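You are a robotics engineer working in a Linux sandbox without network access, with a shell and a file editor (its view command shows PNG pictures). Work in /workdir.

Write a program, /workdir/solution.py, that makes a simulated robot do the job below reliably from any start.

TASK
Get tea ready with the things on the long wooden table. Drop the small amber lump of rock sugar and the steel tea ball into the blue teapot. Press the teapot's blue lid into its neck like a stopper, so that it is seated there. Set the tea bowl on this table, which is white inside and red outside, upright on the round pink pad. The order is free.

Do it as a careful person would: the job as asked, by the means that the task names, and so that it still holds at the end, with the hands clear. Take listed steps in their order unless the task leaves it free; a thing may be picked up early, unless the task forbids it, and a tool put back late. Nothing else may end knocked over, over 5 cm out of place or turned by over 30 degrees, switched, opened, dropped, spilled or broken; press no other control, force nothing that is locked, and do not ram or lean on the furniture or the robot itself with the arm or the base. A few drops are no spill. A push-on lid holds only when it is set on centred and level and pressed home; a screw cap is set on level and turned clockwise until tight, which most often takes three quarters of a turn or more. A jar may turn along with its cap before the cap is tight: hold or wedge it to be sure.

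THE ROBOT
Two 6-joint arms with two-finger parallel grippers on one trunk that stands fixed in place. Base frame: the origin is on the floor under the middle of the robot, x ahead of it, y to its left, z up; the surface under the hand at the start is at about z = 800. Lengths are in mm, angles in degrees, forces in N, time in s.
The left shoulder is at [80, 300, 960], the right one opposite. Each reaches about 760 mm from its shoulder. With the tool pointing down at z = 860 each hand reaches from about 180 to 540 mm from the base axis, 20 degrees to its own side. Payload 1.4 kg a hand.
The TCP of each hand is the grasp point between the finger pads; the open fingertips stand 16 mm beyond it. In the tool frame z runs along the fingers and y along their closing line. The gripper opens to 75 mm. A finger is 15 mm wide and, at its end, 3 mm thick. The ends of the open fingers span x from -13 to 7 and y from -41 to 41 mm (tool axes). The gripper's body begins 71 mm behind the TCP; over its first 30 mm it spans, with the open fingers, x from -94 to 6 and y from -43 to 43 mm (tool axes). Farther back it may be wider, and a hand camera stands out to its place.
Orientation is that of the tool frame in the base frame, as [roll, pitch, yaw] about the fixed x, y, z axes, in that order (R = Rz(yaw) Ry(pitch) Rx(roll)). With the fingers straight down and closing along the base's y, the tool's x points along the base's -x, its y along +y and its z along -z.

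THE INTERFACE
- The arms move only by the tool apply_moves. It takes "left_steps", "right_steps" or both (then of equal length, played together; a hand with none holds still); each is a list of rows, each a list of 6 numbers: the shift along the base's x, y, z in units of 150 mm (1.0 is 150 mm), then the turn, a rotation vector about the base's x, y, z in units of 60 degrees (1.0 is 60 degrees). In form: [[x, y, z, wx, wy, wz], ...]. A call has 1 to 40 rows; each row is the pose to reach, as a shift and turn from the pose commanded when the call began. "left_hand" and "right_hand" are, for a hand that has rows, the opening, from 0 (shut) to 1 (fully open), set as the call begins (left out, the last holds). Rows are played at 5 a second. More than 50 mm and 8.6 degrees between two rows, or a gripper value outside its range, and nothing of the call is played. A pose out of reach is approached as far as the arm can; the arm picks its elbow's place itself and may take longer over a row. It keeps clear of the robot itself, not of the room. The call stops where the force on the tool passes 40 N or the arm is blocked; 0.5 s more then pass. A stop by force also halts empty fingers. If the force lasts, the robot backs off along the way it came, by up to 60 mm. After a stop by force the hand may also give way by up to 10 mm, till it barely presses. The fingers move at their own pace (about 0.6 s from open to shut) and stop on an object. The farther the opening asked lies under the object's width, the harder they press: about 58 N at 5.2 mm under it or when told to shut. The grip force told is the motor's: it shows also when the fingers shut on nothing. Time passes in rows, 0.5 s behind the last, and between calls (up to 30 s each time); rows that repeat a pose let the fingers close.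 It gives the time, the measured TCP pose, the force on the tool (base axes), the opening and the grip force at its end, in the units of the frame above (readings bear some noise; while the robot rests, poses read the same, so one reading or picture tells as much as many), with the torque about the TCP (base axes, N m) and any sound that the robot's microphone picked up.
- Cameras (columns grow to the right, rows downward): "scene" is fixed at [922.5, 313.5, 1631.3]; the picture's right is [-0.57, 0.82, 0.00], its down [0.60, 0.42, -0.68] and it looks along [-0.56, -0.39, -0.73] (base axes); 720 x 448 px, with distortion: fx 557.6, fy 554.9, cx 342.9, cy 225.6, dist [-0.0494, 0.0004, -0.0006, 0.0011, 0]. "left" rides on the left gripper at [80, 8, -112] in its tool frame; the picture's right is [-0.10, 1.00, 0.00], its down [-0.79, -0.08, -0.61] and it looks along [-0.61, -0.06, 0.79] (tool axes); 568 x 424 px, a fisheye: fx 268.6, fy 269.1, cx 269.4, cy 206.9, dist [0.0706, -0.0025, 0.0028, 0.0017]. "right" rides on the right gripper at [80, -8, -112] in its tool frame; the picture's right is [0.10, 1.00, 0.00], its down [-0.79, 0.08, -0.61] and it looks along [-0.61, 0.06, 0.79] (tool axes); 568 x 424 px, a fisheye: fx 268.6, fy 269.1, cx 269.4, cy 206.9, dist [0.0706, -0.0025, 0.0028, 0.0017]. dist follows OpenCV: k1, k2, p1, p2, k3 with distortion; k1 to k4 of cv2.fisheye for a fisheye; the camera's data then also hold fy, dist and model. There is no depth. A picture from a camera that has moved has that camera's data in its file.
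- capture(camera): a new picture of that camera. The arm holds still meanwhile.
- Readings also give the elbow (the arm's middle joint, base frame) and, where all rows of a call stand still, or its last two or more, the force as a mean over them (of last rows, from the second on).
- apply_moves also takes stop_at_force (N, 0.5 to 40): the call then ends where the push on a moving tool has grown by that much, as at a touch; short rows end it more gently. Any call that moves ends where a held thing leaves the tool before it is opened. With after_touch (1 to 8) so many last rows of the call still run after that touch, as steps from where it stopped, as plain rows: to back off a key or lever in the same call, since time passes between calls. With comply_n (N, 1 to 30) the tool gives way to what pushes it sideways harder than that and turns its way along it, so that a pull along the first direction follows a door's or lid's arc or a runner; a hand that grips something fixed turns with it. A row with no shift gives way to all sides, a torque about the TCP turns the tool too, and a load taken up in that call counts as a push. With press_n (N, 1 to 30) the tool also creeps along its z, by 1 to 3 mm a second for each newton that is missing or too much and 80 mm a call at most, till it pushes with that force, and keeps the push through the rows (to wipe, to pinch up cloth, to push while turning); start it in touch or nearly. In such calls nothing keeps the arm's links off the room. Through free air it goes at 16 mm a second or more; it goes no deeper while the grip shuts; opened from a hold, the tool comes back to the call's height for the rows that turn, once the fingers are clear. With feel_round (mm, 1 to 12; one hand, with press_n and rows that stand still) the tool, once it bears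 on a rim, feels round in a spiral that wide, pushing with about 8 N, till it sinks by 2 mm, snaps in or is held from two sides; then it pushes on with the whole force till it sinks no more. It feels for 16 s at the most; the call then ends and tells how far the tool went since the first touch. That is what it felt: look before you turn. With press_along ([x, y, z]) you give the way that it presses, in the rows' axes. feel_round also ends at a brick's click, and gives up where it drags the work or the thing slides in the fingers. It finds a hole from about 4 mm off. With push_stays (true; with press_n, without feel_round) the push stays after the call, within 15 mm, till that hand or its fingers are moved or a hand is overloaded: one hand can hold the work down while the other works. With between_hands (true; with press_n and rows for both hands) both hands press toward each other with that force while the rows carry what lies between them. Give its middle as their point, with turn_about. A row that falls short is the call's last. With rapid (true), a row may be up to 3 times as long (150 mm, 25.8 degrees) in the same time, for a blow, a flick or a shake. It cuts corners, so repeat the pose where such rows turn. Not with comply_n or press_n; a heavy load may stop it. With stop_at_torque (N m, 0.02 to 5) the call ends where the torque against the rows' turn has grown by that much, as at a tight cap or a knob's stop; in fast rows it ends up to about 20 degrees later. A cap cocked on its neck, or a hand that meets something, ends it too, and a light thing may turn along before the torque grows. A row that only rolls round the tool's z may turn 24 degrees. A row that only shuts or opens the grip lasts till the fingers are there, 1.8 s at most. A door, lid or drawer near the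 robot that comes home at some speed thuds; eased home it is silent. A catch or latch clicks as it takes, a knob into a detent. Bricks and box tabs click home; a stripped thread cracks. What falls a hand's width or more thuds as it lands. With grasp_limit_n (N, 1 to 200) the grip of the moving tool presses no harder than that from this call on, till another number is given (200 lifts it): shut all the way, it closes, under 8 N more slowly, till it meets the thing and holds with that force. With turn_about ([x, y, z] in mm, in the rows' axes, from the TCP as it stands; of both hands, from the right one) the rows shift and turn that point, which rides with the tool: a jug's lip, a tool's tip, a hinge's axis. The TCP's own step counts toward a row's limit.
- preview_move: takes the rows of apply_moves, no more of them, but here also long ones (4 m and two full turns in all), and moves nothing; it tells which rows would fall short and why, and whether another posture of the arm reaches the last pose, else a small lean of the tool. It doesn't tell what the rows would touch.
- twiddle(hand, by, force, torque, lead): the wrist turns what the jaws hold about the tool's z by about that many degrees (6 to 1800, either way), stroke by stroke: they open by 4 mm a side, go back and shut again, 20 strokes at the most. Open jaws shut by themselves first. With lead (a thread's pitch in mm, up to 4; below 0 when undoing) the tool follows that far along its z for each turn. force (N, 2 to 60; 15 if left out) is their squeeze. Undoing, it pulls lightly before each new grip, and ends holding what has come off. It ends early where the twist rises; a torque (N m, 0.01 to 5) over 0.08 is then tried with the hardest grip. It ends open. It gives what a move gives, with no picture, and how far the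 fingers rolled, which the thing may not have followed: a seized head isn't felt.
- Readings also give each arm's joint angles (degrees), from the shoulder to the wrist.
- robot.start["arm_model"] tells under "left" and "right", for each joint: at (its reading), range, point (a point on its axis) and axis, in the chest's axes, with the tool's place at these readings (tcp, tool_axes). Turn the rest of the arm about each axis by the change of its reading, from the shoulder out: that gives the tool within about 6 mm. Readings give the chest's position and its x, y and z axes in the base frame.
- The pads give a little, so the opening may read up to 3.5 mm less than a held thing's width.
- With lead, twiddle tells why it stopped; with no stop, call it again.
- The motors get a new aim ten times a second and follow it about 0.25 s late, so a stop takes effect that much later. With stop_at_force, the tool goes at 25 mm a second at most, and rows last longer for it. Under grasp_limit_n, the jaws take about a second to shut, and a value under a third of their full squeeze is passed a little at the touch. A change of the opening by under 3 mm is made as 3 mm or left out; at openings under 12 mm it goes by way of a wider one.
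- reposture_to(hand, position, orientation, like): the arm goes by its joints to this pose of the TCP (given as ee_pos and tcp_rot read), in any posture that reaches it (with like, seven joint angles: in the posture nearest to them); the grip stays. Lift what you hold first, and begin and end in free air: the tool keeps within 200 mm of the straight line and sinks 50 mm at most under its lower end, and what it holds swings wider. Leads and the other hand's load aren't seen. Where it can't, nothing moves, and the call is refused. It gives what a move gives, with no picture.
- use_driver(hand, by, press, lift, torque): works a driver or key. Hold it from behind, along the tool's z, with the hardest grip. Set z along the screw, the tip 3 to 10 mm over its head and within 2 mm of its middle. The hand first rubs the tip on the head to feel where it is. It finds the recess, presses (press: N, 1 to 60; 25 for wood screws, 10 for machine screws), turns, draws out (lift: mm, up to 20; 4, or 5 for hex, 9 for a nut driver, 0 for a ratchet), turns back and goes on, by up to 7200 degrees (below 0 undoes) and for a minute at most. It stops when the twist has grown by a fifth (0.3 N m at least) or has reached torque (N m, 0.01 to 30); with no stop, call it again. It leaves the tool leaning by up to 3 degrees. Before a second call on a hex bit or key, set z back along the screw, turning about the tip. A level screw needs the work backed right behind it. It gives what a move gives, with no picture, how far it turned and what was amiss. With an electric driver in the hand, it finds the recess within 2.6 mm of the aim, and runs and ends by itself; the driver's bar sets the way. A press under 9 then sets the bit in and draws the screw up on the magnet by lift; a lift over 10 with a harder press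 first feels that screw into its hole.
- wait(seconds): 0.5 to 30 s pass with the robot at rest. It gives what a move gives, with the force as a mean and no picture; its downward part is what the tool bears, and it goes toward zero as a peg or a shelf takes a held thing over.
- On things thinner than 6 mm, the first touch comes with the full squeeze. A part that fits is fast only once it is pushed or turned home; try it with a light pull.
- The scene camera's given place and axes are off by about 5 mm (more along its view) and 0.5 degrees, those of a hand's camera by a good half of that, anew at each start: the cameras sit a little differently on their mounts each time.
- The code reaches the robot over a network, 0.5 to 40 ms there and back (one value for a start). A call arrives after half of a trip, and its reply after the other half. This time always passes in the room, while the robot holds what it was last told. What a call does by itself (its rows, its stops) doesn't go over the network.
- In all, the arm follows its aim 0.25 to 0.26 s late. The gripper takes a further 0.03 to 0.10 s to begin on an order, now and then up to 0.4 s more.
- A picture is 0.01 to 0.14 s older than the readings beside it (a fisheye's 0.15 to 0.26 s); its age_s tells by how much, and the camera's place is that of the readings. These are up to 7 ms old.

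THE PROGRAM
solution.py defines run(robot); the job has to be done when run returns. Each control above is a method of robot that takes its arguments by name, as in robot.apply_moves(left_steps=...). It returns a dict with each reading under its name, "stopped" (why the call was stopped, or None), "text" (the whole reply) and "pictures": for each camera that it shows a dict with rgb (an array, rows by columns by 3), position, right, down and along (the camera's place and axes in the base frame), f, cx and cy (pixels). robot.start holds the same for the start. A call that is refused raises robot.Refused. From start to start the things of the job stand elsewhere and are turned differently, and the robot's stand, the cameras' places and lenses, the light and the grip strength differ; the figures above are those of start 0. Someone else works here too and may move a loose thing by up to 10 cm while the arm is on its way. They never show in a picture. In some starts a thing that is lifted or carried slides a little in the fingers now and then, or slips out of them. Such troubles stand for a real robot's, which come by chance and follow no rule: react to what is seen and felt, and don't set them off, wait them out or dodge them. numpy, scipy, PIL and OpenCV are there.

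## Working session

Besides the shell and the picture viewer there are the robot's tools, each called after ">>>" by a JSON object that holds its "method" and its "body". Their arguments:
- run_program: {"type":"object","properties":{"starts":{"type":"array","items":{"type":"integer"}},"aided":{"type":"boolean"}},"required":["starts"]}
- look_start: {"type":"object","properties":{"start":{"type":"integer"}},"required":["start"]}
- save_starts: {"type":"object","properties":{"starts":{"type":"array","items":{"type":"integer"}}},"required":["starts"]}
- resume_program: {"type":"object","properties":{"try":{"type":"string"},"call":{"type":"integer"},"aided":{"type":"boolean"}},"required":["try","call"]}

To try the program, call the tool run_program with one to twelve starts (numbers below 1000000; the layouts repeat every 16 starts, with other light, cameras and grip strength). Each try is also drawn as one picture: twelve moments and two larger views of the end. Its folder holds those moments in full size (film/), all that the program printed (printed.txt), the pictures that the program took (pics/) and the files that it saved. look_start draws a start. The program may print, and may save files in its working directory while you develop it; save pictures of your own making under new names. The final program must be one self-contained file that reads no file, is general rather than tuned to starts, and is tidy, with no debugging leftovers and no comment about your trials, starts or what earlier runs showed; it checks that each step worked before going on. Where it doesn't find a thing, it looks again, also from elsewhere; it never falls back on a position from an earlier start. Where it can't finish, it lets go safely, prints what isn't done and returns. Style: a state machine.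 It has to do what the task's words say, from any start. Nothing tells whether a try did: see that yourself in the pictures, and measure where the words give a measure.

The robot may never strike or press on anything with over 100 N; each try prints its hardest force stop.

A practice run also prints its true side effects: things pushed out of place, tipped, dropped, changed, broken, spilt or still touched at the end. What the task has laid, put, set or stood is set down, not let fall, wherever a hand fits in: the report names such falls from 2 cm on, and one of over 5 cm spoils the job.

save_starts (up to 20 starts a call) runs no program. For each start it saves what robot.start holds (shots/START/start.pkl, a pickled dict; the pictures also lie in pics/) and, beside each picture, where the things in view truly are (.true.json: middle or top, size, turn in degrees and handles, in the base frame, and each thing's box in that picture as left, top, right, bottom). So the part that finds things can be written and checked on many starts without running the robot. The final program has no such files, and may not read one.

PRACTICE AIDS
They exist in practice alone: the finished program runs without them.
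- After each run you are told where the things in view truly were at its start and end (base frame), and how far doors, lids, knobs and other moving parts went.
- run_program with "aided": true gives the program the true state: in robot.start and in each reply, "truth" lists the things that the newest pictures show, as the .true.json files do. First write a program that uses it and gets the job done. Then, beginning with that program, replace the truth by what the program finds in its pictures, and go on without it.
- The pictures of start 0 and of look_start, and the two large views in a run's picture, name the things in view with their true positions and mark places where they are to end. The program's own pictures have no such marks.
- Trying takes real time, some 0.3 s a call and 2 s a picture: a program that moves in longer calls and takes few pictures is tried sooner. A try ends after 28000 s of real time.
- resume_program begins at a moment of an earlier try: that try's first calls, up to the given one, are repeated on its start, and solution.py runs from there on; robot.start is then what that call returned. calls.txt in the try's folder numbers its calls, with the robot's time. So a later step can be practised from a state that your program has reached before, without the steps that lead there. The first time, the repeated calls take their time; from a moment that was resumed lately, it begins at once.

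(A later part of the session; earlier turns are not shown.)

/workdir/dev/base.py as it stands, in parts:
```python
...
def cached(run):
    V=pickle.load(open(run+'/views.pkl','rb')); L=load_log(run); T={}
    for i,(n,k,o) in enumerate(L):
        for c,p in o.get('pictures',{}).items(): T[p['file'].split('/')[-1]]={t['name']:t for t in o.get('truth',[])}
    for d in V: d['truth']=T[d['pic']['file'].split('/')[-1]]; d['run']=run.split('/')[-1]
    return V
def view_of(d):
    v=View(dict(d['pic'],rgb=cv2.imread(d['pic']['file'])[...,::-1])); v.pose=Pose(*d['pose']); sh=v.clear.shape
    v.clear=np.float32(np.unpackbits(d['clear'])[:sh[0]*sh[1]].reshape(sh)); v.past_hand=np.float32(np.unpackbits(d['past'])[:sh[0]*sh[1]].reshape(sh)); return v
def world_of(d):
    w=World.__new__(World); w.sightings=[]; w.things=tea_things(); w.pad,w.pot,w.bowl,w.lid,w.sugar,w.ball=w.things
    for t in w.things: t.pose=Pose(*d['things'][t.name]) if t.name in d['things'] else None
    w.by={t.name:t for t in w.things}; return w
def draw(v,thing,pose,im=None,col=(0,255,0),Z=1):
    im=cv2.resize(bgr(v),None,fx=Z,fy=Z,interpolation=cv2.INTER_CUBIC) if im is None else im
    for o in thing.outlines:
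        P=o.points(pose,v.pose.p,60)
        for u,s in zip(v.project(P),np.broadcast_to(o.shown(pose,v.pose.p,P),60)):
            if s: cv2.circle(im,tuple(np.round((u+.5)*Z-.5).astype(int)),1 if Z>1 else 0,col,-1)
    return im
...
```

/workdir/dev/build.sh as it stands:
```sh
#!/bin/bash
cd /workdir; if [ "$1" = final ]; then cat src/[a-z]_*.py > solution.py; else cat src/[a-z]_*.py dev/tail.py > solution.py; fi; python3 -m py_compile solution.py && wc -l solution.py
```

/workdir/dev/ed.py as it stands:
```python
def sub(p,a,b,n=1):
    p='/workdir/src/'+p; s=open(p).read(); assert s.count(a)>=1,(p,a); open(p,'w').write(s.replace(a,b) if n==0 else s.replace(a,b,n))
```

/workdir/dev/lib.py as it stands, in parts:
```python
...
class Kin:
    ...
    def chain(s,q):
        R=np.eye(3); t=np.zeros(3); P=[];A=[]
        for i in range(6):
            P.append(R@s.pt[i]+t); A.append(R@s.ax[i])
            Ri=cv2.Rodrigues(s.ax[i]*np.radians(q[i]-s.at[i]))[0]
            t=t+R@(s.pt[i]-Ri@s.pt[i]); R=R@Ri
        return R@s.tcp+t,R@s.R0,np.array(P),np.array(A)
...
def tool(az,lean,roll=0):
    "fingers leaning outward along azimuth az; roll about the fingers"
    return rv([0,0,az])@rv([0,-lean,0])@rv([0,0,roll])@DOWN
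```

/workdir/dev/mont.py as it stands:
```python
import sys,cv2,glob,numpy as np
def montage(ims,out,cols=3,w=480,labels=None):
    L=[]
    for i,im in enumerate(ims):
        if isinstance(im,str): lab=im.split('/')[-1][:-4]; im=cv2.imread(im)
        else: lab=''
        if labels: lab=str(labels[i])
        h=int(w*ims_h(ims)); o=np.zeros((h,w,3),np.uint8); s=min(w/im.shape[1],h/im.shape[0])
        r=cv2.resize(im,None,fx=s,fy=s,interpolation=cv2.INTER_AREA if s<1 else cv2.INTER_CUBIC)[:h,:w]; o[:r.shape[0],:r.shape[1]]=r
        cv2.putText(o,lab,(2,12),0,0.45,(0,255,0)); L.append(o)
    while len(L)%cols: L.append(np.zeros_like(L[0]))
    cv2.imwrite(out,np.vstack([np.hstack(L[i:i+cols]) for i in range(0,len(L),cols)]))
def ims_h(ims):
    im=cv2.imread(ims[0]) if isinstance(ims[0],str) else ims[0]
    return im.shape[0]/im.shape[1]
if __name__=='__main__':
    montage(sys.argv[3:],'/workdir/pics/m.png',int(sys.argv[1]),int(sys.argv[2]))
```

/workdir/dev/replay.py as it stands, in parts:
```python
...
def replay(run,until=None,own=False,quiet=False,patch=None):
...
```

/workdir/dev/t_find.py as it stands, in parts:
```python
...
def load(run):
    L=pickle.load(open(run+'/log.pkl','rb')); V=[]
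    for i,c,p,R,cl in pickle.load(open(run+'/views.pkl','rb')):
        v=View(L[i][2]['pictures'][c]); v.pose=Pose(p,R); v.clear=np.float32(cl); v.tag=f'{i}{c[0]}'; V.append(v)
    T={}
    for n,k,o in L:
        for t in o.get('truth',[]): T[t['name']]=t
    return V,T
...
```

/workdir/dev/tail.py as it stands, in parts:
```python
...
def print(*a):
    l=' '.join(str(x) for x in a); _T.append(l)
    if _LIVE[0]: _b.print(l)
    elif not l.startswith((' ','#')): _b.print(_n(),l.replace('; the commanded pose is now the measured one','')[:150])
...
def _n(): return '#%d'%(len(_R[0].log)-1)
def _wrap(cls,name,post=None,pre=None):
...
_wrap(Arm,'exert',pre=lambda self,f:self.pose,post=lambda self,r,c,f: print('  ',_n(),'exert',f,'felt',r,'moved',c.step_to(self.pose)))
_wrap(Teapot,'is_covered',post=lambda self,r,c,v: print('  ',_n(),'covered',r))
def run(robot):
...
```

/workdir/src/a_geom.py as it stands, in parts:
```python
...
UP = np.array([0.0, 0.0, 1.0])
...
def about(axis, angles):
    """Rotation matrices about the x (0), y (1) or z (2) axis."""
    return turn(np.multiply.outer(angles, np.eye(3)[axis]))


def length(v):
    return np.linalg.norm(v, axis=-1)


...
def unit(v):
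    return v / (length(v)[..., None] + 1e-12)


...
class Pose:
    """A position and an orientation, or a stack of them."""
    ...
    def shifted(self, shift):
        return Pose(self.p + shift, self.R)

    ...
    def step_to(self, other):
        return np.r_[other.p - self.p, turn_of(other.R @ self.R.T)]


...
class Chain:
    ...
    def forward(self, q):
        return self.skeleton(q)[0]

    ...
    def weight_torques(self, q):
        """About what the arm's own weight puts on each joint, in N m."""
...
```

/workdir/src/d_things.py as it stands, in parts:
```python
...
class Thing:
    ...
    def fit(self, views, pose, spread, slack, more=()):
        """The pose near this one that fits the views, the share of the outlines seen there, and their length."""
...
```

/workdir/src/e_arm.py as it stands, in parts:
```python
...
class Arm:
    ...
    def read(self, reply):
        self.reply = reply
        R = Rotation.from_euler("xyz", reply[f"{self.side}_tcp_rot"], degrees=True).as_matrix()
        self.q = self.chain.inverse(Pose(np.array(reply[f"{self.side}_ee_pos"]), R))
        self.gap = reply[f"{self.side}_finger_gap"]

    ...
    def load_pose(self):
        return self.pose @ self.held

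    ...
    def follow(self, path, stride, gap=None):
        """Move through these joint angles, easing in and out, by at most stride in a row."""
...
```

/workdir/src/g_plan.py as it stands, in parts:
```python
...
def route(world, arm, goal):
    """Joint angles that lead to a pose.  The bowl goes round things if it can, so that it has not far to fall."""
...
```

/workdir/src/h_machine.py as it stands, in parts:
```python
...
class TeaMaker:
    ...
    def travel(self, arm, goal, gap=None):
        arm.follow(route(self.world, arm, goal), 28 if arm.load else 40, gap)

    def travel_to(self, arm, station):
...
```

View /workdir/runs/041_start2006/film.png

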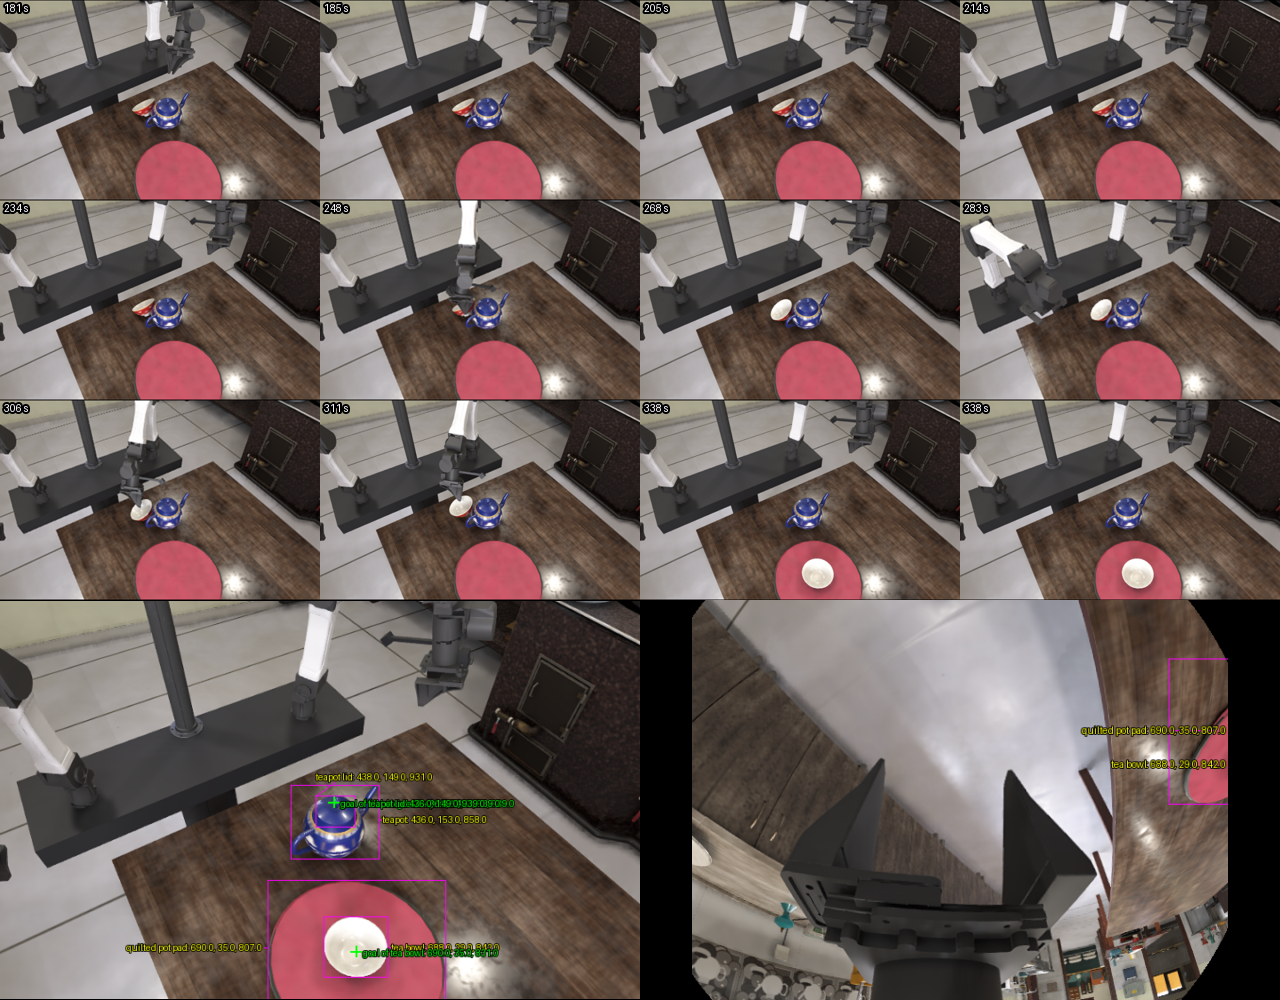

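```bash
cd /workdir; grep -n "self.travel(arm, self.goal.shifted" old/src_ctx7a/h_machine.py; for r in runs/03[5789]_*; do echo -n "${r:5} "; grep -B2 -A5 "STATE set_down" $r/trace.txt | grep -E "load|look" | sed 's/fits.*//; s/load None//' | head -4 | tr '\n' ' ' | tr -s ' '; echo; done
```

```text
259:        self.travel(arm, self.goal.shifted(55 * UP))
288:        self.travel(arm, self.goal.shifted(42 * UP))
314:        self.travel(arm, self.goal.shifted(35 * UP))
035_start66  #102 [ 0.5 -2.4 2.5 -0.2 0.3 0.4] at [322.2 -95.9 833.7] tilt 0.2 #104 look 43 [-0.5 0.1 0.2 0. 0.2 0.3] #104 [ 0.1 0.4 0.7 0.1 -0. -0.1] at [ 728. -212.2 839.8] tilt 2.1 #108 look 54 [ 0.4 -0.6 0.7 -0.2 -0.1 -0.1] 
035_start67  #101 [-1.5 1. -1. -1.6 2.6 2.6] at [283.9 88.5 834. ] tilt 4.3 #103 [16.3 -1.5 -7.9 7.6 18.1 -3.7] at [655.1 -14.1 831.6] tilt 21.3 #108 look 0 [-0. -0. 0. 0. 0. -0.] #108 [0. 0. 0. 0. 0. 0.] at [660.3 -11.9 819.2] tilt 0.4 
035_start68  #109 [-2.5 0.9 0. 0.6 1.6 -1.3] at [ 383.1 -258.9 830.9] tilt 2.9 #111 [ 0.7 2.8 8.5 -0.1 -2.5 1.2] at [ 745.9 -265.6 829.7] tilt 3.0 #115 [-1.3 -2. 2.2 0.6 -0.3 -0.3] at [ 759.2 -266.1 817.1] tilt 1.6 
035_start69  #114 [-4.9 -0.5 0.9 2.7 1.3 -2. ] at [324.1 -96. 833. ] tilt 3.6 #116 [-0.6 -0.6 1.2 -0. -0.3 0.1] at [663.3 -67.3 837.9] tilt 1.9 #123 [-0.4 -0.6 0.6 0.2 -0.1 -0.1] at [676.7 -67.7 816.7] tilt 0.9 
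035_start70  #107 [-1.3 1.5 2.3 1.1 1.9 -1.8] at [285.1 130.5 833.3] tilt 2.6 #109 [-0.4 -0.4 1. -0.1 -0.1 0.1] at [679. 39.8 833.3] tilt 2.6 #113 [-0.2 -0.6 0.7 -0. -0.1 0.1] at [689. 33.5 815.9] tilt 1.0 
035_start71  #93 [-3.2 0.5 1.6 1.1 -0.9 -0.4] at [280.6 148.9 832.8] tilt 0.7 #95 [-0. -0. 0.2 -0. 0. 0. ] at [675.9 38.8 849.1] tilt 1.3 #98 [ 0. -0.2 0.1 0.1 0. -0.1] at [680. 36.2 815.7] tilt 0.5 
037_start72  #108 look 19 [-0.7 -0.2 -0.2 0.2 0. -0.2] #108 [-0.9 -3.3 2. 0.3 0.6 0.1] at [324.4 93.4 831.4] tilt 1.0 #110 [-0. -0.1 0.3 0.2 -0.1 -0.2] at [714.8 94.5 839.3] tilt 2.2 #115 [ 0. 0.1 0.1 0. -0. -0. ] at [723.2 96.6 816.8] tilt 0.7 
037_start73  #106 [-0.9 1.3 1.3 1.9 -1.6 -0.2] at [288.5 98.6 831.3] tilt 2.2 #108 look 508 [-4.7 -0.5 -1.7 0.3 0.2 -0.1] #108 [-1.2 0.9 0.6 -0.2 -1.3 0.6] at [684.6 135.2 856.9] tilt 2.4 #116 [ 0.1 0. -0.1 0. 0.1 -0. ] at [692.8 134.6 820.6] tilt 1.0 
037_start74  #106 [ 1. -1.5 2.3 -0.1 1. 0.6] at [275.5 79.9 831.9] tilt 1.6 #108 look 27 [-0.3 0.7 1.8 0.4 -0.4 0.2] #108 [ 0.3 -1.2 1.6 0.4 -1.3 -1.1] at [678.2 -15.6 853.5] tilt 2.4 #116 look 0 [ 0.3 -0.4 -1. -0.3 0.3 -0.2] 
037_start75  #109 [-1.8 -2.7 2.5 -0.5 1.5 1.2] at [262.5 72.7 832.3] tilt 2.9 #111 look 38 [-1.6 0.3 -4.3 -0.5 0.6 0.5] #111 [ 3.3 -0.7 4.8 -0.1 -1. -0.4] at [673.8 -14.3 837.7] tilt 1.8 #118 look 14 [ 0.2 -0.4 -0.2 0. 0.1 -0.2] 
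037_start76  #117 [-3.6 -3.2 0.2 0.2 -1. -0.6] at [386.8 181.6 830.9] tilt 0.8 #119 [ 0. -0.4 -0.1 0.2 -0.1 -0.2] at [737.5 232.4 847.5] tilt 1.5 #126 [ 0. -0.3 -0.3 0.1 -0. -0.1] at [743.3 235.3 816.2] tilt 0.7 
037_start77  #110 look 19 [-0.5 -0.5 -1. -0.2 0.1 -0. ] #110 [-3.4 3.5 2.5 0.7 0. -0.6] at [ 311.7 -162.9 832.5] tilt 0.7 #112 [-0.1 -0.1 0.4 -0.1 0. 0.1] at [ 715.3 -120.2 832.7] tilt 2.6 #119 [ 0. -0. -0. 0. -0. -0.] at [ 723.7 -120.7 816.8] tilt 0.3 
038_start2000  #104 [-4.9 -1.9 1.5 -0.4 -0.7 -0. ] at [321.1 63.3 828.4] tilt 1.5 #106 look 56 [-1.5 2.6 -5. 0.2 0.6 0.4] #106 [ 0.1 0.3 0.5 -0. 0.1 0.1] at [ 713.1 -115.9 826.4] tilt 3.1 #109 look 57 [ 1. 0.2 0.6 -0.1 -0.3 -0.1] 
038_start2001  #103 look 11 [ 0.6 -0.1 0.2 -0. -0. -0.2] #103 [-4.6 1.1 -3.2 1. 2. -1.8] at [339.2 -63.3 841.5] tilt 3.2 #105 look 426 [ 1. 1.7 3.7 0.5 -0.6 0.2] #105 [ 0.3 0.5 -0.4 -0.1 0.1 0.1] at [ 716.9 -115.6 844. ] tilt 1.4 
038_start2002  #138 look 32 [-0.2 -0. -0.8 -0.1 -0.1 0.1] #138 [-0.4 2.2 0.7 -0.8 2.3 -0.6] at [337.7 -12.9 831.3] tilt 2.4 #140 [ 0.2 0.4 -0.1 -0.1 0. 0.1] at [ 738.8 -212.6 843.4] tilt 1.2 #146 [ 0.2 0.3 -0.3 -0. -0. 0. ] at [ 743.1 -213.2 816. ] tilt 0.6 
038_start2003  #117 [-3.1 0.2 0.3 -1.3 1.9 2. ] at [283.8 87.7 831.2] tilt 3.8 #119 [ 0.1 0.4 0.8 0.1 0. -0.1] at [670.9 -19.6 838.7] tilt 1.5 #125 look 30 [ 0. 0.2 0.2 0. -0.1 -0.1] #125 [-0.1 0.1 0.4 0.1 -0.1 -0.1] at [677.6 -17.5 819.7] tilt 0.6 
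038_start2004  #140 [-1.2 3. 0.7 -0.1 1.6 -0.7] at [ 384.5 -255.8 832.6] tilt 1.9 #142 [-0. 0.1 0.2 -0.3 -0.1 0.3] at [ 743.5 -267.2 841.1] tilt 2.0 #148 [-0.1 -0. 0.2 -0. -0.1 0.1] at [ 750.1 -269.3 817.2] tilt 0.6 
038_start2005  #114 [-0.4 -1.5 1.6 -1.2 -0. 0.6] at [258.4 -77.1 831.3] tilt 1.2 #116 [ 2.7 -0.2 5.5 0.4 -0. -0.2] at [661. -69.9 819.6] tilt 4.2 #122 [-0.3 0.8 1.1 -0.1 -0.1 0. ] at [680.3 -69.4 816.9] tilt 0.9 
039_start2006  #109 [-2.4 2.2 2.8 0.8 1. -1.1] at [281.6 129.7 833.2] tilt 2.1 
039_start2007  #109 [-0.8 1.5 3. 0.3 0.1 -0.3] at [278.8 149.2 832.6] tilt 0.5 #111 [-0.7 1.4 3.5 0.8 -3.6 1.1] at [677.5 39. 850. ] tilt 4.0 #118 [-0.9 -0.9 2. 0.1 -0.2 0.1] at [681.9 35.9 819.2] tilt 0.5 
039_start2008  #113 look 47 [-0.2 -0.1 -0.1 0.1 -0.1 -0. ] #113 [-1.4 -1.2 0.5 -0.3 1.2 0.9] at [325. 96.8 829.8] tilt 2.3 #115 [ 0.1 -0.2 -0.1 0.1 0. -0.1] at [715. 93.1 837.1] tilt 2.1 #119 [-0. 0.1 0.1 0. -0.1 -0.1] at [724.9 93.3 816.5] tilt 0.9 
039_start2009  #109 [-0.8 -1.3 3.3 -0.3 -3.9 -4.6] at [289. 97.3 831.3] tilt 2.4 #111 look 328 [-3.1 -0.3 3.4 0.1 -0.5 -0.1] #111 [ 1. 1.9 -2.5 -0.5 0.5 0. ] at [679.2 137. 857.4] tilt 0.7 #120 look 274 [ 2.4 0.4 -3.5 -0. 0.2 0. ] 
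039_start2010  #131 [-0.4 -1.2 1.7 -0.1 0.7 0.4] at [272.9 78.3 830.9] tilt 1.8 #133 look 20 [-0.8 -0.2 2.1 0.2 -0.4 0. ] #133 [-0.2 0.2 1. 0.2 -0. -0.1] at [675. -18.8 846.7] tilt 1.2 #140 look 16 [ 1. -0.3 0.6 -0.2 -0.1 -0.1] 
039_start2011  #104 [ 1.1 -2.3 2.6 -0.6 1.9 1.5] at [267. 77.9 835. ] tilt 2.7 #106 look 28 [-2. -0.3 -4.3 -0.6 0.7 0.3] #106 [-0. -0.2 0.2 0.1 0.1 -0. ] at [675.5 -15.2 839.8] tilt 2.4 #109 look 12 [ 1.1 -0.1 0.4 0.1 -0.1 -0.2] 
```

```bash
cd /workdir; cat dev/replay.py | head -70; sed -n 60,72p runs/041_start2006/calls.txt
```

```text
# replays a logged run offline with the present src (or the run's own solution.py with own=True)
import sys,os,glob,pickle,cv2,numpy as np
class Stop(BaseException): pass
def load_log(run):
    L=pickle.load(open(run+'/log.pkl','rb')); pics=[f for f in sorted(glob.glob(run+'/pics/*.png'),key=lambda f:int(os.path.basename(f).split('_')[0])) if not os.path.basename(f).startswith('000')]
    for c,p in L[0][2]['pictures'].items(): p['file']=f'{run}/pics/000_{c}.png'
    it=iter(pics)
    for n,k,o in L[1:]:
        for c,p in o.get('pictures',{}).items(): p['file']=next(it)
    return L
def with_rgb(o):
    o=dict(o); o['pictures']={c:dict(p,rgb=cv2.imread(p['file'])[...,::-1].copy()) for c,p in o.get('pictures',{}).items()}; return o
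class Replay:
    replay=1
    class Refused(Exception): pass
    def __init__(s,run,until=None): s.L=load_log(run); s.i=0; s.start=with_rgb(s.L[0][2]); s.until=until or len(s.L)-1
    def __getattr__(s,n):
        def g(**k):
            if s.i>=s.until: raise Stop()
            s.i+=1
            if s.L[s.i][0]!=n or s.L[s.i][1].get('camera')!=k.get('camera'): print('DIVERGED at',s.i,n,s.L[s.i][0]); raise Stop()
            return with_rgb(s.L[s.i][2])
        return g
def replay(run,until=None,own=False,quiet=False,patch=None):
    G={'__name__':'sol'}
    files=[run+'/solution.py'] if own else sorted(glob.glob('/workdir/src/[a-z]_*.py'))+['/workdir/dev/tail.py']
    for f in files: exec(compile(open(f).read(),f,'exec'),G)
    if quiet: G['print']=lambda *a,**k:None
    if patch: patch(G)
    try: G['run'](Replay(run,until))
    except Stop: pass
    return G,G['_R'][-1]
if __name__=='__main__':
    replay(sys.argv[1],int(sys.argv[2]) if len(sys.argv)>2 else None)
60 99.1 s capture
61 106.5 s apply_moves
62 106.5 s capture
63 108.5 s apply_moves
64 108.5 s capture
65 110.7 s apply_moves
66 111.7 s apply_moves
67 112.6 s apply_moves
68 113.6 s apply_moves
69 114.5 s apply_moves
70 114.5 s capture
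71 115.8 s apply_moves
72 118.6 s apply_moves
```

```bash
cd /workdir; cat > dev/t_sag.py <<'EOF'
import sys; sys.path.insert(0,'/workdir/dev')
from replay import *
for run in sys.argv[1:]:
    out=[]
    def patch(G):
        A=G['Arm']; f=A.lead; p=A.play
        def lead(self,path,gap=None):
            q0=self.q; f(self,path,gap); m=self.chain.forward(path[-1]).step_to(self.chain.forward(self.q))
            if np.linalg.norm(m[:3])>11: out.append('  #%d %-8s rows %2d q %s dq %s off %s miss %s dT %s'%(len(G['_R'][0].log)-1,self.load.name if self.load else '-',len(path),self.q.round(),(self.q-q0).round(),(self.q-path[-1]).round(1),m[:3].round(),(self.chain.weight_torques(self.q)-self.chain.weight_torques(q0))[1:5].round(1)))
        A.lead=lead
    replay(os.path.abspath(run),own=True,quiet=True,patch=patch); print(run); print('\n'.join(out),flush=True)
EOF
python3 dev/t_sag.py runs/038_start2005 runs/038_start2000 runs/037_start73
```

```text
runs/038_start2005
  #115 tea bowl rows 34 q [19. 61. 24. 61. 11. 55.] dq [ -7.  63. -96.  27.  37.  59.] off [ 0.2  2.9 -2.7  3.   0.4 -0.2] miss [ -5.  -1. -20.] dT [ 8.3  0.8  0.2 -0.2]
runs/038_start2000
  #70 lid      rows  5 q [-55.  59.  29.  58.   2.   1.] dq [ 0. -0. -6.  7.  0.  0.] off [ 0.2  0.1  1.9 -0.9  0.4  0. ] miss [ -2.   3. -11.] dT [-0. -0. -0. -0.]
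  #105 tea bowl rows 37 q [14. 65. 22. 50. 14. 47.] dq [-30.  51. -87.  39.  21.  21.] off [ 0.2  1.4 -0.7  1.8  0.4 -0.3] miss [ -6.  -1. -15.] dT [ 6.3  0.8 -0.  -0.1]
  #111 -        rows  9 q [15. 46. 51. 35. 14. 48.] dq [  2. -17.  19.  -3.   1.   1.] off [ 0.1 -0.1 -1.6  0.4 -0.2 -0.1] miss [ 4.  2. 12.] dT [-1.4  0.   0.  -0. ]
runs/037_start73
```

```bash
cd /workdir; cat > /tmp/e6.py <<'EOF'
exec(open('/workdir/dev/ed.py').read())
sub('h_machine.py','''        arm.follow(route(self.world, arm, goal), 28 if arm.load else 40, gap)
''','''        """Go to a pose; with the bowl in stages, each of which makes up for the arm's sag so far."""
        path = route(self.world, arm, goal)
        for stage in np.array_split(path, len(path) // 30 + 1 if arm.load is self.world.bowl else 1):
            arm.follow([arm.q, *stage], 28 if arm.load else 40, gap)
''')
sub('h_machine.py','''self.travel(arm, self.goal.shifted(35 * UP))''','''self.travel(arm, self.goal.shifted(40 * UP))''')
s=open('/workdir/dev/tail.py').read()
s=s.replace("_wrap(Teapot,'is_covered'","_wrap(Arm,'follow',post=lambda self,r,c,path,stride,*a: print('  ',_n(),'stage',self.load_pose.p,'miss',self.chain.forward(path[-1]).step_to(self.chain.forward(self.q))[:3]) if self.load and self.load.name=='tea bowl' and stride==28 else None)\n_wrap(Teapot,'is_covered'")
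open('/workdir/dev/tail.py','w').write(s)
EOF
python3 /tmp/e6.py; dev/build.sh; python3 -c "
for l in (1,6,15,4,12,7): print(l,[s for s in range(3000,3016) if s%16==l])"
```

```text
1841 solution.py
1 [3009]
6 [3014]
15 [3007]
4 [3012]
12 [3004]
7 [3015]
```

>>> {"method": "run_program", "body": {"starts": [3009,3014,3007,3012,3004,3015]}}

```text
start 3009: the program ran to its end; ended at 210 s after 125 calls; force stops 0; side effects: none; picture: runs/042_start3009/film.png
truly, at the start (base frame, mm): rock sugar lump middle [526.0, 119.0, 808.0], turned -22.0 degrees; teapot middle [470.0, -130.0, 858.0], turned 90.0 degrees; filled tea ball middle [427.0, 188.0, 832.0], turned 170.0 degrees; teapot lid middle [489.0, -327.0, 827.0], turned 50.0 degrees; tea bowl middle [337.0, -71.0, 827.0], turned -90.0 degrees; quilted pot pad middle [740.0, -115.0, 807.0]
truly, at the end (base frame, mm): teapot middle [423.0, -193.0, 858.0], turned 94.0 degrees; teapot lid middle [423.0, -198.0, 931.0], turned 70.0 degrees; tea bowl middle [723.0, -120.0, 842.0], turned -105.0 degrees; quilted pot pad middle [740.0, -115.0, 807.0]
#125 END calls 126 cpu 39 MB 397

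start 3014: the program ran to its end; ended at 213 s after 128 calls; force stops 0; side effects: none; picture: runs/042_start3014/film.png
truly, at the start (base frame, mm): rock sugar lump middle [595.0, 346.0, 808.0], turned -85.0 degrees; teapot middle [435.0, 153.0, 858.0], turned 96.0 degrees; filled tea ball middle [478.0, 320.0, 832.0], turned -176.0 degrees; teapot lid middle [400.0, -214.0, 827.0], turned 36.0 degrees; tea bowl middle [290.0, 125.0, 827.0], turned 90.0 degrees; quilted pot pad middle [690.0, 35.0, 807.0]
truly, at the end (base frame, mm): teapot middle [435.0, 152.0, 858.0], turned 96.0 degrees; teapot lid middle [437.0, 147.0, 931.0], turned 65.0 degrees; tea bowl middle [696.0, 31.0, 842.0], turned 135.0 degrees; quilted pot pad middle [690.0, 35.0, 807.0]
#128 END calls 129 cpu 37 MB 368

start 3007: the program ran to its end; ended at 301 s after 194 calls; force stops 0; side effects: none; picture: runs/042_start3007/film.png
truly, at the start (base frame, mm): rock sugar lump middle [358.0, 361.0, 808.0], turned -19.0 degrees; teapot middle [420.0, 122.0, 858.0], turned 90.0 degrees; filled tea ball middle [465.0, 361.0, 832.0], turned 49.0 degrees; teapot lid middle [442.0, -137.0, 827.0], turned -80.0 degrees; tea bowl middle [278.0, 140.0, 827.0], turned 179.0 degrees; quilted pot pad middle [690.0, 35.0, 807.0]
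truly, at the end (base frame, mm): teapot middle [420.0, 122.0, 858.0], turned 90.0 degrees; teapot lid middle [421.0, 118.0, 931.0], turned -61.0 degrees; tea bowl middle [691.0, 29.0, 843.0], turned -144.0 degrees; quilted pot pad middle [690.0, 35.0, 807.0]
#122 Setback: the tea bowl does not sit right
#133 Setback: the tea bowl does not sit right
#143 Setback: the tea bowl does not sit right
#154 Setback: the tea bowl does not sit right
#194 END calls 195 cpu 54 MB 349

start 3012: the program ran to its end; ended at 238 s after 150 calls; force stops 0; side effects: none; picture: runs/042_start3012/film.png
truly, at the start (base frame, mm): rock sugar lump middle [656.0, 36.0, 808.0], turned 118.0 degrees; teapot middle [520.0, -254.0, 858.0], turned 90.0 degrees; filled tea ball middle [424.0, -67.0, 832.0], turned 21.0 degrees; teapot lid middle [416.0, -463.0, 827.0], turned -119.0 degrees; tea bowl middle [390.0, -258.0, 827.0], turned 90.0 degrees; quilted pot pad middle [790.0, -265.0, 807.0]
truly, at the end (base frame, mm): rock sugar lump middle [503.0, -282.0, 814.0], turned 88.0 degrees; teapot middle [521.0, -254.0, 858.0], turned 90.0 degrees; teapot lid middle [522.0, -258.0, 931.0], turned -84.0 degrees; tea bowl middle [750.0, -268.0, 842.0], turned 106.0 degrees; quilted pot pad middle [790.0, -265.0, 807.0]
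#150 END calls 151 cpu 43 MB 360

start 3004: the program ran to its end; ended at 201 s after 126 calls; force stops 0; side effects: none; picture: runs/042_start3004/film.png
truly, at the start (base frame, mm): rock sugar lump middle [529.0, 464.0, 808.0], turned 42.0 degrees; teapot middle [520.0, 187.0, 858.0], turned 90.0 degrees; filled tea ball middle [496.0, 347.0, 832.0], turned -109.0 degrees; teapot lid middle [415.0, 12.0, 827.0], turned 178.0 degrees; tea bowl middle [390.0, 183.0, 827.0], turned 90.0 degrees; quilted pot pad middle [790.0, 235.0, 807.0]
truly, at the end (base frame, mm): teapot middle [520.0, 187.0, 858.0], turned 90.0 degrees; teapot lid middle [519.0, 183.0, 931.0], turned -162.0 degrees; tea bowl middle [750.0, 240.0, 842.0], turned 88.0 degrees; quilted pot pad middle [790.0, 235.0, 807.0]
#126 END calls 127 cpu 34 MB 340

start 3015: the program ran to its end; ended at 228 s after 136 calls; force stops 0; side effects: none; picture: runs/042_start3015/film.png
truly, at the start (base frame, mm): rock sugar lump middle [382.0, 350.0, 808.0], turned 149.0 degrees; teapot middle [420.0, 193.0, 858.0], turned 90.0 degrees; filled tea ball middle [367.0, 425.0, 832.0], turned -147.0 degrees; teapot lid middle [437.0, -163.0, 827.0], turned 58.0 degrees; tea bowl middle [276.0, 150.0, 827.0], turned 2.0 degrees; quilted pot pad middle [690.0, 35.0, 807.0]
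truly, at the end (base frame, mm): teapot middle [420.0, 192.0, 858.0], turned 90.0 degrees; teapot lid middle [422.0, 188.0, 931.0], turned 93.0 degrees; tea bowl middle [684.0, 39.0, 842.0], turned 25.0 degrees; quilted pot pad middle [690.0, 35.0, 807.0]
#109 Setback: the tea bowl has moved
#136 END calls 137 cpu 37 MB 365
```

```bash
cd /workdir; sed -n '/STATE fetch tea bowl/,$p' runs/042_start3007/trace.txt | cut -c1-170; for r in runs/042_*; do echo $r; grep -E "stage" $r/trace.txt | sed 's/.*stage//' | tr -s ' ' | tr '\n' ';'; echo; done
```

```text
#97 STATE fetch tea bowl
   #99 locate tea bowl 1 True [274.9 145.8 800.6]  [-3.   5.7  0.5] (K 0.95 0.7) (0.78 0.86 0.7)
   #101 locate tea bowl 1 True [274.8 147.1 800.7]  [-0.2  1.3  0.2] (K 0.90 0.7) (0.79 0.83 0.7)
   #105 locate tea bowl 1 True [275.  150.2 801.2]  [0.3 3.1 0.4] (K 0.78 0.6) (0.73 0.86 0.6)
   #106 grip left 0 -> 2.5 36.8 [307.1 188.4 847.9] lean 45
#107 STATE carry tea bowl
   #109 load None [ 0.6  1.7  3.   0.4  1.1 -0.9] at [274.4 147.5 832.4] tilt 1.0 fits 0.81 0.26 0.28 0.40 0.19
#109 STATE set_down tea bowl
   #110 stage [275.4 284.2 829.4] miss [ 1.2  2.5 -2.5]
   #111 stage [333.3 383.4 835.5] miss [ 0.8 -0.9 -0.4]
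   #112 stage [478.5 379.4 843.3] miss [-2.4 -2.5 -3.6]
   #113 stage [631.6 227.9 851.1] miss [-0.6  1.3 -2.4]
   #114 stage [688.8  39.7 850.8] miss [ 0.7  1.1 -2.4]
   #115 locate pad 1 True [685.   41.8 799.3]  [-3.2  4.4  0.2] (K 0.48 0.4) (0.68 0.52 0.4) (0.48 0.44 0.4 @696,44)
   #115 load None [0. 0. 0. 0. 0. 0.] at [689.3  40.7 850.7] tilt 1.5 fits 0.34 0.14 0.39 0.23 0.23
   #122 load None [0. 0. 0. 0. 0. 0.] at [693.8  34.5 826.7] tilt 2.0 fits 0.51 0.29 0.53 0.23 0.24
Setback: the tea bowl does not sit right
#122 STATE recover tea bowl
#123 STATE carry tea bowl
   #125 load None [0. 0. 0. 0. 0. 0.] at [682.4  38.6 828.5] tilt 1.3 fits 0.29 0.19 0.46 0.18 0.32
#125 STATE set_down tea bowl
   #126 stage [674.3  45.6 830.7] miss [ -7.7   2.4 -21.9]
   #127 locate pad 1 True [684.3  42.5 798.7]  [-0.7  0.7 -0.6] (K 0.50 0.4) (0.63 0.56 0.4) (0.52 0.56 0.4 @697,43)
   #127 load None [0. 0. 0. 0. 0. 0.] at [673.5  43.3 829.4] tilt 3.6 fits 0.22 0.24 0.16 0.18 0.37
   #133 load None [0. 0. 0. 0. 0. 0.] at [690.5  39.1 826.8] tilt 1.9 fits 0.40 0.29 0.55 0.27 0.26
Setback: the tea bowl does not sit right
#133 STATE recover tea bowl
#134 STATE carry tea bowl
   #136 load None [0. 0. 0. 0. 0. 0.] at [678.   45.8 829.6] tilt 1.7 fits 0.27 0.11 0.44 0.16 0.39
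#136 STATE set_down tea bowl
   #137 stage [680.7  44.8 849.2] miss [-2.5  1.7 -3.8]
   #138 locate pad 1 True [684.7  42.3 799. ]  [ 0.5 -0.2  0.3] (K 0.62 0.4) (0.68 0.64 0.4) (0.48 0.64 0.4 @697,43)
   #138 load None [0. 0. 0. 0. 0. 0.] at [680.9  45.6 848.9] tilt 1.3 fits 0.29 0.23 0.49 0.16 0.36
   #143 load None [0. 0. 0. 0. 0. 0.] at [692.6  39.9 826.4] tilt 2.3 fits 0.41 0.42 0.56 0.26 0.21
Setback: the tea bowl does not sit right
#143 STATE recover tea bowl
#144 STATE carry tea bowl
   #146 load None [0. 0. 0. 0. 0. 0.] at [678.4  46.  828.5] tilt 1.8 fits 0.32 0.19 0.45 0.18 0.28
#146 STATE set_down tea bowl
   #147 stage [676.3  46.9 839.7] miss [ -6.4   3.8 -13.2]
   #148 locate pad 1 True [685.3  41.8 799.4]  [ 0.5 -0.5  0.3] (K 0.75 0.4) (0.68 0.69 0.4 @693,42) (0.63 0.58 0.4)
   #148 load None [0. 0. 0. 0. 0. 0.] at [675.8  46.9 839.7] tilt 2.4 fits 0.20 0.25 0.44 0.13 0.36
   #154 load None [ 0.4  3.8  3.6 -3.2  2.8  1.4] at [694.2  42.  821.9] tilt 2.2 fits 0.48 0.40 0.51 0.31 0.20
Setback: the tea bowl does not sit right
#154 STATE recover tea bowl
#155 STATE carry tea bowl
   #157 load None [ 4.7 -6.3 11.2  1.1 -8.2 -4.2] at [685.7  39.3 815.5] tilt 2.5 fits 0.65 0.28 0.79 0.24 0.32
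#157 STATE park tea bowl
   #158 stage [441.8 -49.2 892.8] miss [ -9.7   5.7 -19.7]
   #159 stage [337.8 -52.2 826.8] miss [-5.7  1.5 -7.3]
   #165 load None [ 1.1  2.1 -1.6 -0.   0.2 -0.1] at [345.3 -54.  799.7] tilt 0.5 fits 0.79 0.78 0.73 0.25 0.33
   #166 grip left 32 -> 31.9 0.1 [353.9   3.2 860.5] lean 42
   #168 locate tea bowl 1 True [343.2 -51.5 800.3]  [-2.1  2.5  0.5] (K 0.82 1.0) (0.74 0.83 1.0)
#168 STATE choose tea bowl
#170 STATE fetch tea bowl
   #172 locate tea bowl 1 True [342.9 -51.3 800.5]  [-0.3  0.2  0.2] (K 0.77 1.0) (0.66 0.78 1.0) (0.54 0.30 1.0 @445,-92)
   #174 settled [-0.9  2.7 -1.8  0.3  0.2  0. ]
   #175 locate tea bowl 1 True [342.8 -51.7 799.7]  [-0.  -0.3 -0.8] (K 0.55 0.9) (0.63 0.57 0.9) (0.52 0.30 1.0 @451,-69)
   #177 locate tea bowl 1 True [343.1 -50.1 800.7]  [0.2 1.5 0.9] (K 0.69 0.9) (0.65 0.73 0.9)
   #179 grip left 0 -> 5.3 36.3 [293.5 -65.5 847.4] lean 45
#180 STATE carry tea bowl
   #182 load None [ 3.5 -3.2  1.   0.5  0.8  0. ] at [341.9 -53.7 828.5] tilt 1.0 fits 0.56 0.26 0.33 0.16 0.13
#182 STATE set_down tea bowl
   #183 stage [443.9 -71.6 909.2] miss [-0.9  0.9 -5.3]
   #184 stage [615.4 -21.3 917.6] miss [-1.1 -0.8 -5.1]
   #185 stage [680.9  42.3 839.8] miss [ -2.9  -0.1 -13.7]
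   #186 locate pad 1 True [680.2  51.2 801.8]  [-5.1  9.4  2.4] (K 0.45 0.3 @681,45) (0.63 0.65 0.3)
   #186 load None [-2.6 -0.7  3.2 -0.2 -0.4  0. ] at [681.3  37.7 837.5] tilt 1.5 fits 0.91 0.22 0.47 0.39 0.09
   #189 load None [-0.2  0.5  0.5 -0.1  0.   0.1] at [688.6  36.8 817. ] tilt 0.8 fits 0.91 0.26 0.23 0.38 0.14
   #190 grip left 32 -> 32.5 0.0 [640.6  17.1 866.6] lean 46
   #192 locate tea bowl 1 True [689.   36.9 816.3]  [ 0.4  0.1 -0.6] (K 0.67 1.0) (0.63 0.65 1.0)
#192 STATE choose tea bowl
END calls 195 cpu 54 MB 349
runs/042_start3004
 [383.7 332.3 829.3] miss [-5.4 -2.2 -2.5]; [513.7 391.5 837.8] miss [-4.2 -1.8 -4.4]; [667.4 378.7 852.1] miss [-0.9 -2. -1.6]; [752.6 239.1 852.9] miss [ 1.6 0.6 -1.3];
runs/042_start3007
 [275.4 284.2 829.4] miss [ 1.2 2.5 -2.5]; [333.3 383.4 835.5] miss [ 0.8 -0.9 -0.4]; [478.5 379.4 843.3] miss [-2.4 -2.5 -3.6]; [631.6 227.9 851.1] miss [-0.6 1.3 -2.4]; [688.8 39.7 850.8] miss [ 0.7 1.1 -2.4]; [674.3 45.6 830.7] miss [ -7.7 2.4 -21.9]; [680.7 44.8 849.2] miss [-2.5 1.7 -3.8]; [676.3 46.9 839.7] miss [ -6.4 3.8 -13.2]; [441.8 -49.2 892.8] miss [ -9.7 5.7 -19.7]; [337.8 -52.2 826.8] miss [-5.7 1.5 -7.3]; [443.9 -71.6 909.2] miss [-0.9 0.9 -5.3]; [615.4 -21.3 917.6] miss [-1.1 -0.8 -5.1]; [680.9 42.3 839.8] miss [ -2.9 -0.1 -13.7];
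runs/042_start3009
 [333.7 105.1 835.8] miss [-2.1 0.9 -2.7]; [463. 142.3 845.4] miss [ 0.8 -0.6 -3.7]; [555.5 101.8 843.7] miss [ 0.1 -0.7 -10.2]; [ 717.2 -117. 857.1] miss [-1.1 1.3 3.3];
runs/042_start3012
 [ 382.9 -401.8 825. ] miss [-2.5 4.7 -4.4]; [ 520.9 -464.2 838.5] miss [-1.2 2. -3.4]; [ 657.2 -465.7 852. ] miss [-0.8 0.5 -1.8]; [ 750.8 -270.6 851.2] miss [ 1.4 -1.6 -3. ];
runs/042_start3014
 [283.4 283.8 831.7] miss [-0.1 1.8 -1.3]; [296.7 461.1 832.9] miss [-0.2 1.2 -1.2]; [463.4 454.3 843.4] miss [ 0.1 -2.9 -2.2]; [617.2 305.7 845.6] miss [-2.6 0.4 -8.3]; [683.5 40.1 851.7] miss [-0.4 1.5 -1.5];
runs/042_start3015
 [ 280. -108.5 826.4] miss [-3. 3.8 -5.6]; [ 520.7 -113.3 844.9] miss [-1.4 -0.8 -4.3]; [680.3 32.1 848.8] miss [-0.1 -1.1 -4.6];
```

```bash
cd /workdir; python3 dev/cache.py runs/042_start3007; cat > dev/t_load.py <<'EOF'
exec(open('/workdir/dev/base.py').read())
run=glob.glob('/workdir/runs/'+sys.argv[1])[0]; calls=list(map(int,sys.argv[2].split(','))); ims=[]; labs=[]
for d in cached(run):
    if d['call'] in calls and d['load'] and d['tool']:
        w=world_of(d); v=view_of(d); th=w.by[d['load']]; tool=Pose(*d['tool']); held=Pose(*d['held']); im=draw(v,th,tool@held,col=(0,0,255),Z=2); fits=[]
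        for swing in (0,14,-14,28,-28):
            g=tool@Pose(np.zeros(3),about(1,swing))@held; fits.append(th.fit([(v,v.past_hand)],g,[3,3,3,5,5,0],8))
        best=max(fits,key=lambda f:f[1]); draw(v,th,best[0],im,Z=2); im[cv2.resize(v.past_hand,None,fx=2,fy=2)<.5]//=2
        print(d['call'],[round(f[1],2) for f in fits],round(best[2],2),(tool@held).step_to(best[0]))
        ims.append(im[100:650,150:950]); labs.append(str(d['call']))
montage(ims,'/workdir/pics/m.png',3,600,labs)
EOF
python3 dev/t_load.py 042_start3007 109,115,122,138,154,157
```

```text
/workdir/runs/042_start3007 73
109 [np.float64(0.81), np.float64(0.26), np.float64(0.28), np.float64(0.4), np.float64(0.19)] 0.72 [ 1.52 -0.36 -3.13  0.03  1.48 -0.  ]
115 [np.float64(0.34), np.float64(0.14), np.float64(0.39), np.float64(0.23), np.float64(0.23)] 0.68 [ 13.59   7.83  -1.16   5.91 -14.41   4.64]
122 [np.float64(0.51), np.float64(0.29), np.float64(0.53), np.float64(0.23), np.float64(0.24)] 0.72 [ 10.58   6.52  -2.36   6.16 -11.25   5.17]
138 [np.float64(0.29), np.float64(0.23), np.float64(0.49), np.float64(0.16), np.float64(0.36)] 0.68 [ 13.34   9.05   1.5    6.84 -15.98   4.63]
154 [np.float64(0.48), np.float64(0.4), np.float64(0.51), np.float64(0.31), np.float64(0.2)] 0.72 [ 10.02   4.38  -3.87   3.88 -10.06   5.36]
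157 [np.float64(0.65), np.float64(0.28), np.float64(0.79), np.float64(0.24), np.float64(0.32)] 0.78 [ 6.72 -8.02 -8.75 -0.86 -7.66  5.2 ]
```

View /workdir/pics/m.png

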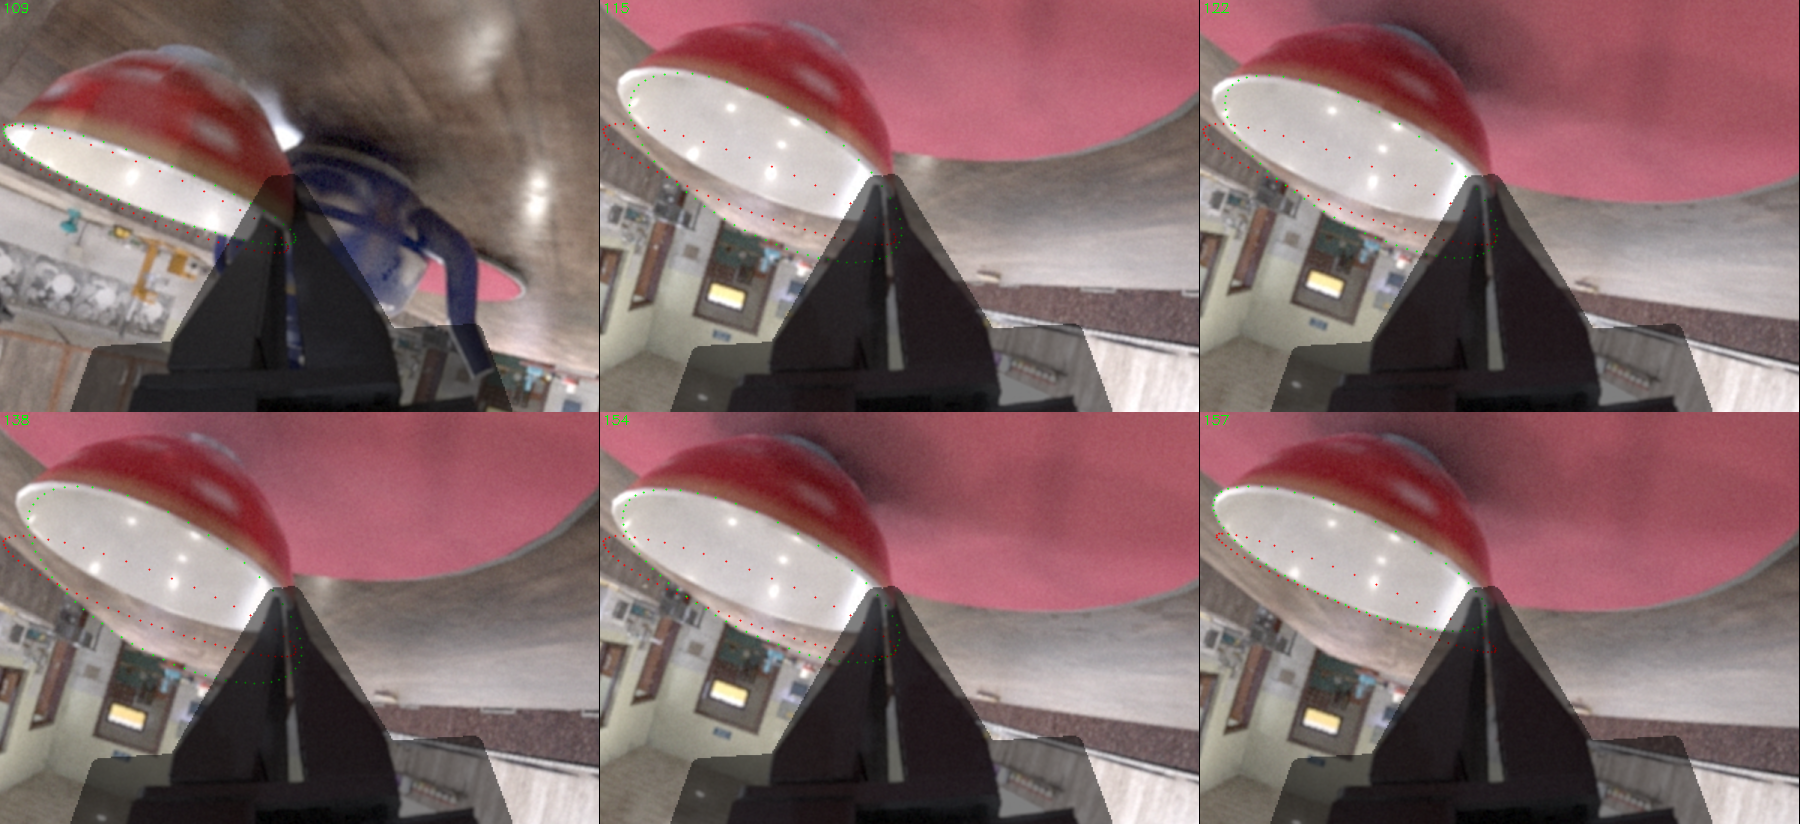

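```bash
cd /workdir; for r in runs/042_* runs/039_* runs/035_*; do python3 dev/cache.py $r >/dev/null; done; cat > dev/t_load2.py <<'EOF'
exec(open('/workdir/dev/base.py').read())
def best(th,v,tool,held,guesses):
    options=[]
    for slide,swing in guesses:
        g=(tool@Pose(np.zeros(3),about(1,swing))@held).shifted(slide*unit(tool.R[:,2]-UP))
        pose,share,extent=th.fit([(v,v.past_hand)],g,[3,3,3,5,5,0],8); stray=length((tool@held).step_to(pose)[:3])
        if share>(0.65 if stray>7 else .35) and extent>.25: options.append((share-.015*stray,pose,share))
    return max(options,key=lambda o:o[0]) if options else None
n=0;none=0
for run in sorted(glob.glob('/workdir/runs/0[34][25789]_*/views.pkl')):
  run=run[:-10]
  for d in cached(run):
    if d['load'] in ('lid','tea bowl') and d['tool']:
        w=world_of(d); v=view_of(d); th=w.by[d['load']]; tool=Pose(*d['tool']); held=Pose(*d['held']); n+=1
        a=best(th,v,tool,held,[(0,s) for s in (0,14,-14,28,-28)]); b=best(th,v,tool,held,[(11,s) for s in (0,14,-14)])
        f=lambda o:'none' if o is None else '%.2f %s'%(o[2],(tool@held).step_to(o[1]).round(0))
        if a is None or (b and b[0]>a[0] and length(a[1].p-b[1].p)>2.5): print(run[-13:],d['call'],d['load'],'old',f(a),'new',f(b),flush=True)
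print(n)
EOF
timeout 570 python3 dev/t_load2.py
```

```text
s/035_start67 103 tea bowl old 0.67 [-17.   3.  -5.  -5.  19.   3.] new 0.88 [ 7. -0. -1. -1. -4.  0.]
s/035_start67 108 tea bowl old none new none
s/035_start68 111 tea bowl old 0.91 [ 3.  4. -7.  3. -1. -0.] new 0.98 [ 7.  5. -8.  3. -1. -0.]
s/037_start73 72 lid old 0.73 [-1.  1.  0.  1.  1. -0.] new 0.82 [ 2.  3. -2.  3. -0. -0.]
s/037_start73 80 lid old 0.65 [ 1.  1. -1.  0. -1. -0.] new 0.71 [ 3.  2. -2.  1. -2.  0.]
s/037_start74 73 lid old 0.62 [ 3.  2. -2.  0. -1.  0.] new 0.60 [ 1.  1. -1.  0. -0.  0.]
s/037_start75 111 tea bowl old 0.86 [ 1.  1. -6. -0. -1.  0.] new 0.95 [ 4.  3. -6. -0. -1.  0.]
s/037_start75 118 tea bowl old 0.86 [ 1.  1. -0.  0. -0.  0.] new 0.93 [-2. -1.  0. -0.  0.  5.]
038_start2000 109 tea bowl old 0.85 [ 1.  0. -0.  0. -0.  0.] new 0.95 [-3. -1.  0.  0.  0.  5.]
038_start2002 105 lid old 0.72 [-1. -1.  1. -0.  1.  0.] new 0.72 [ 1.  0. -0.  1. -0. -0.]
038_start2005 92 lid old 0.38 [ 1.  1.  0. -2.  2.  0.] new 0.50 [ 3.  2. -1. -1.  1. -0.]
Still running in the background as job /tmp/bash_jobs.1000/d98e33a374c0 (pid 12637).
```

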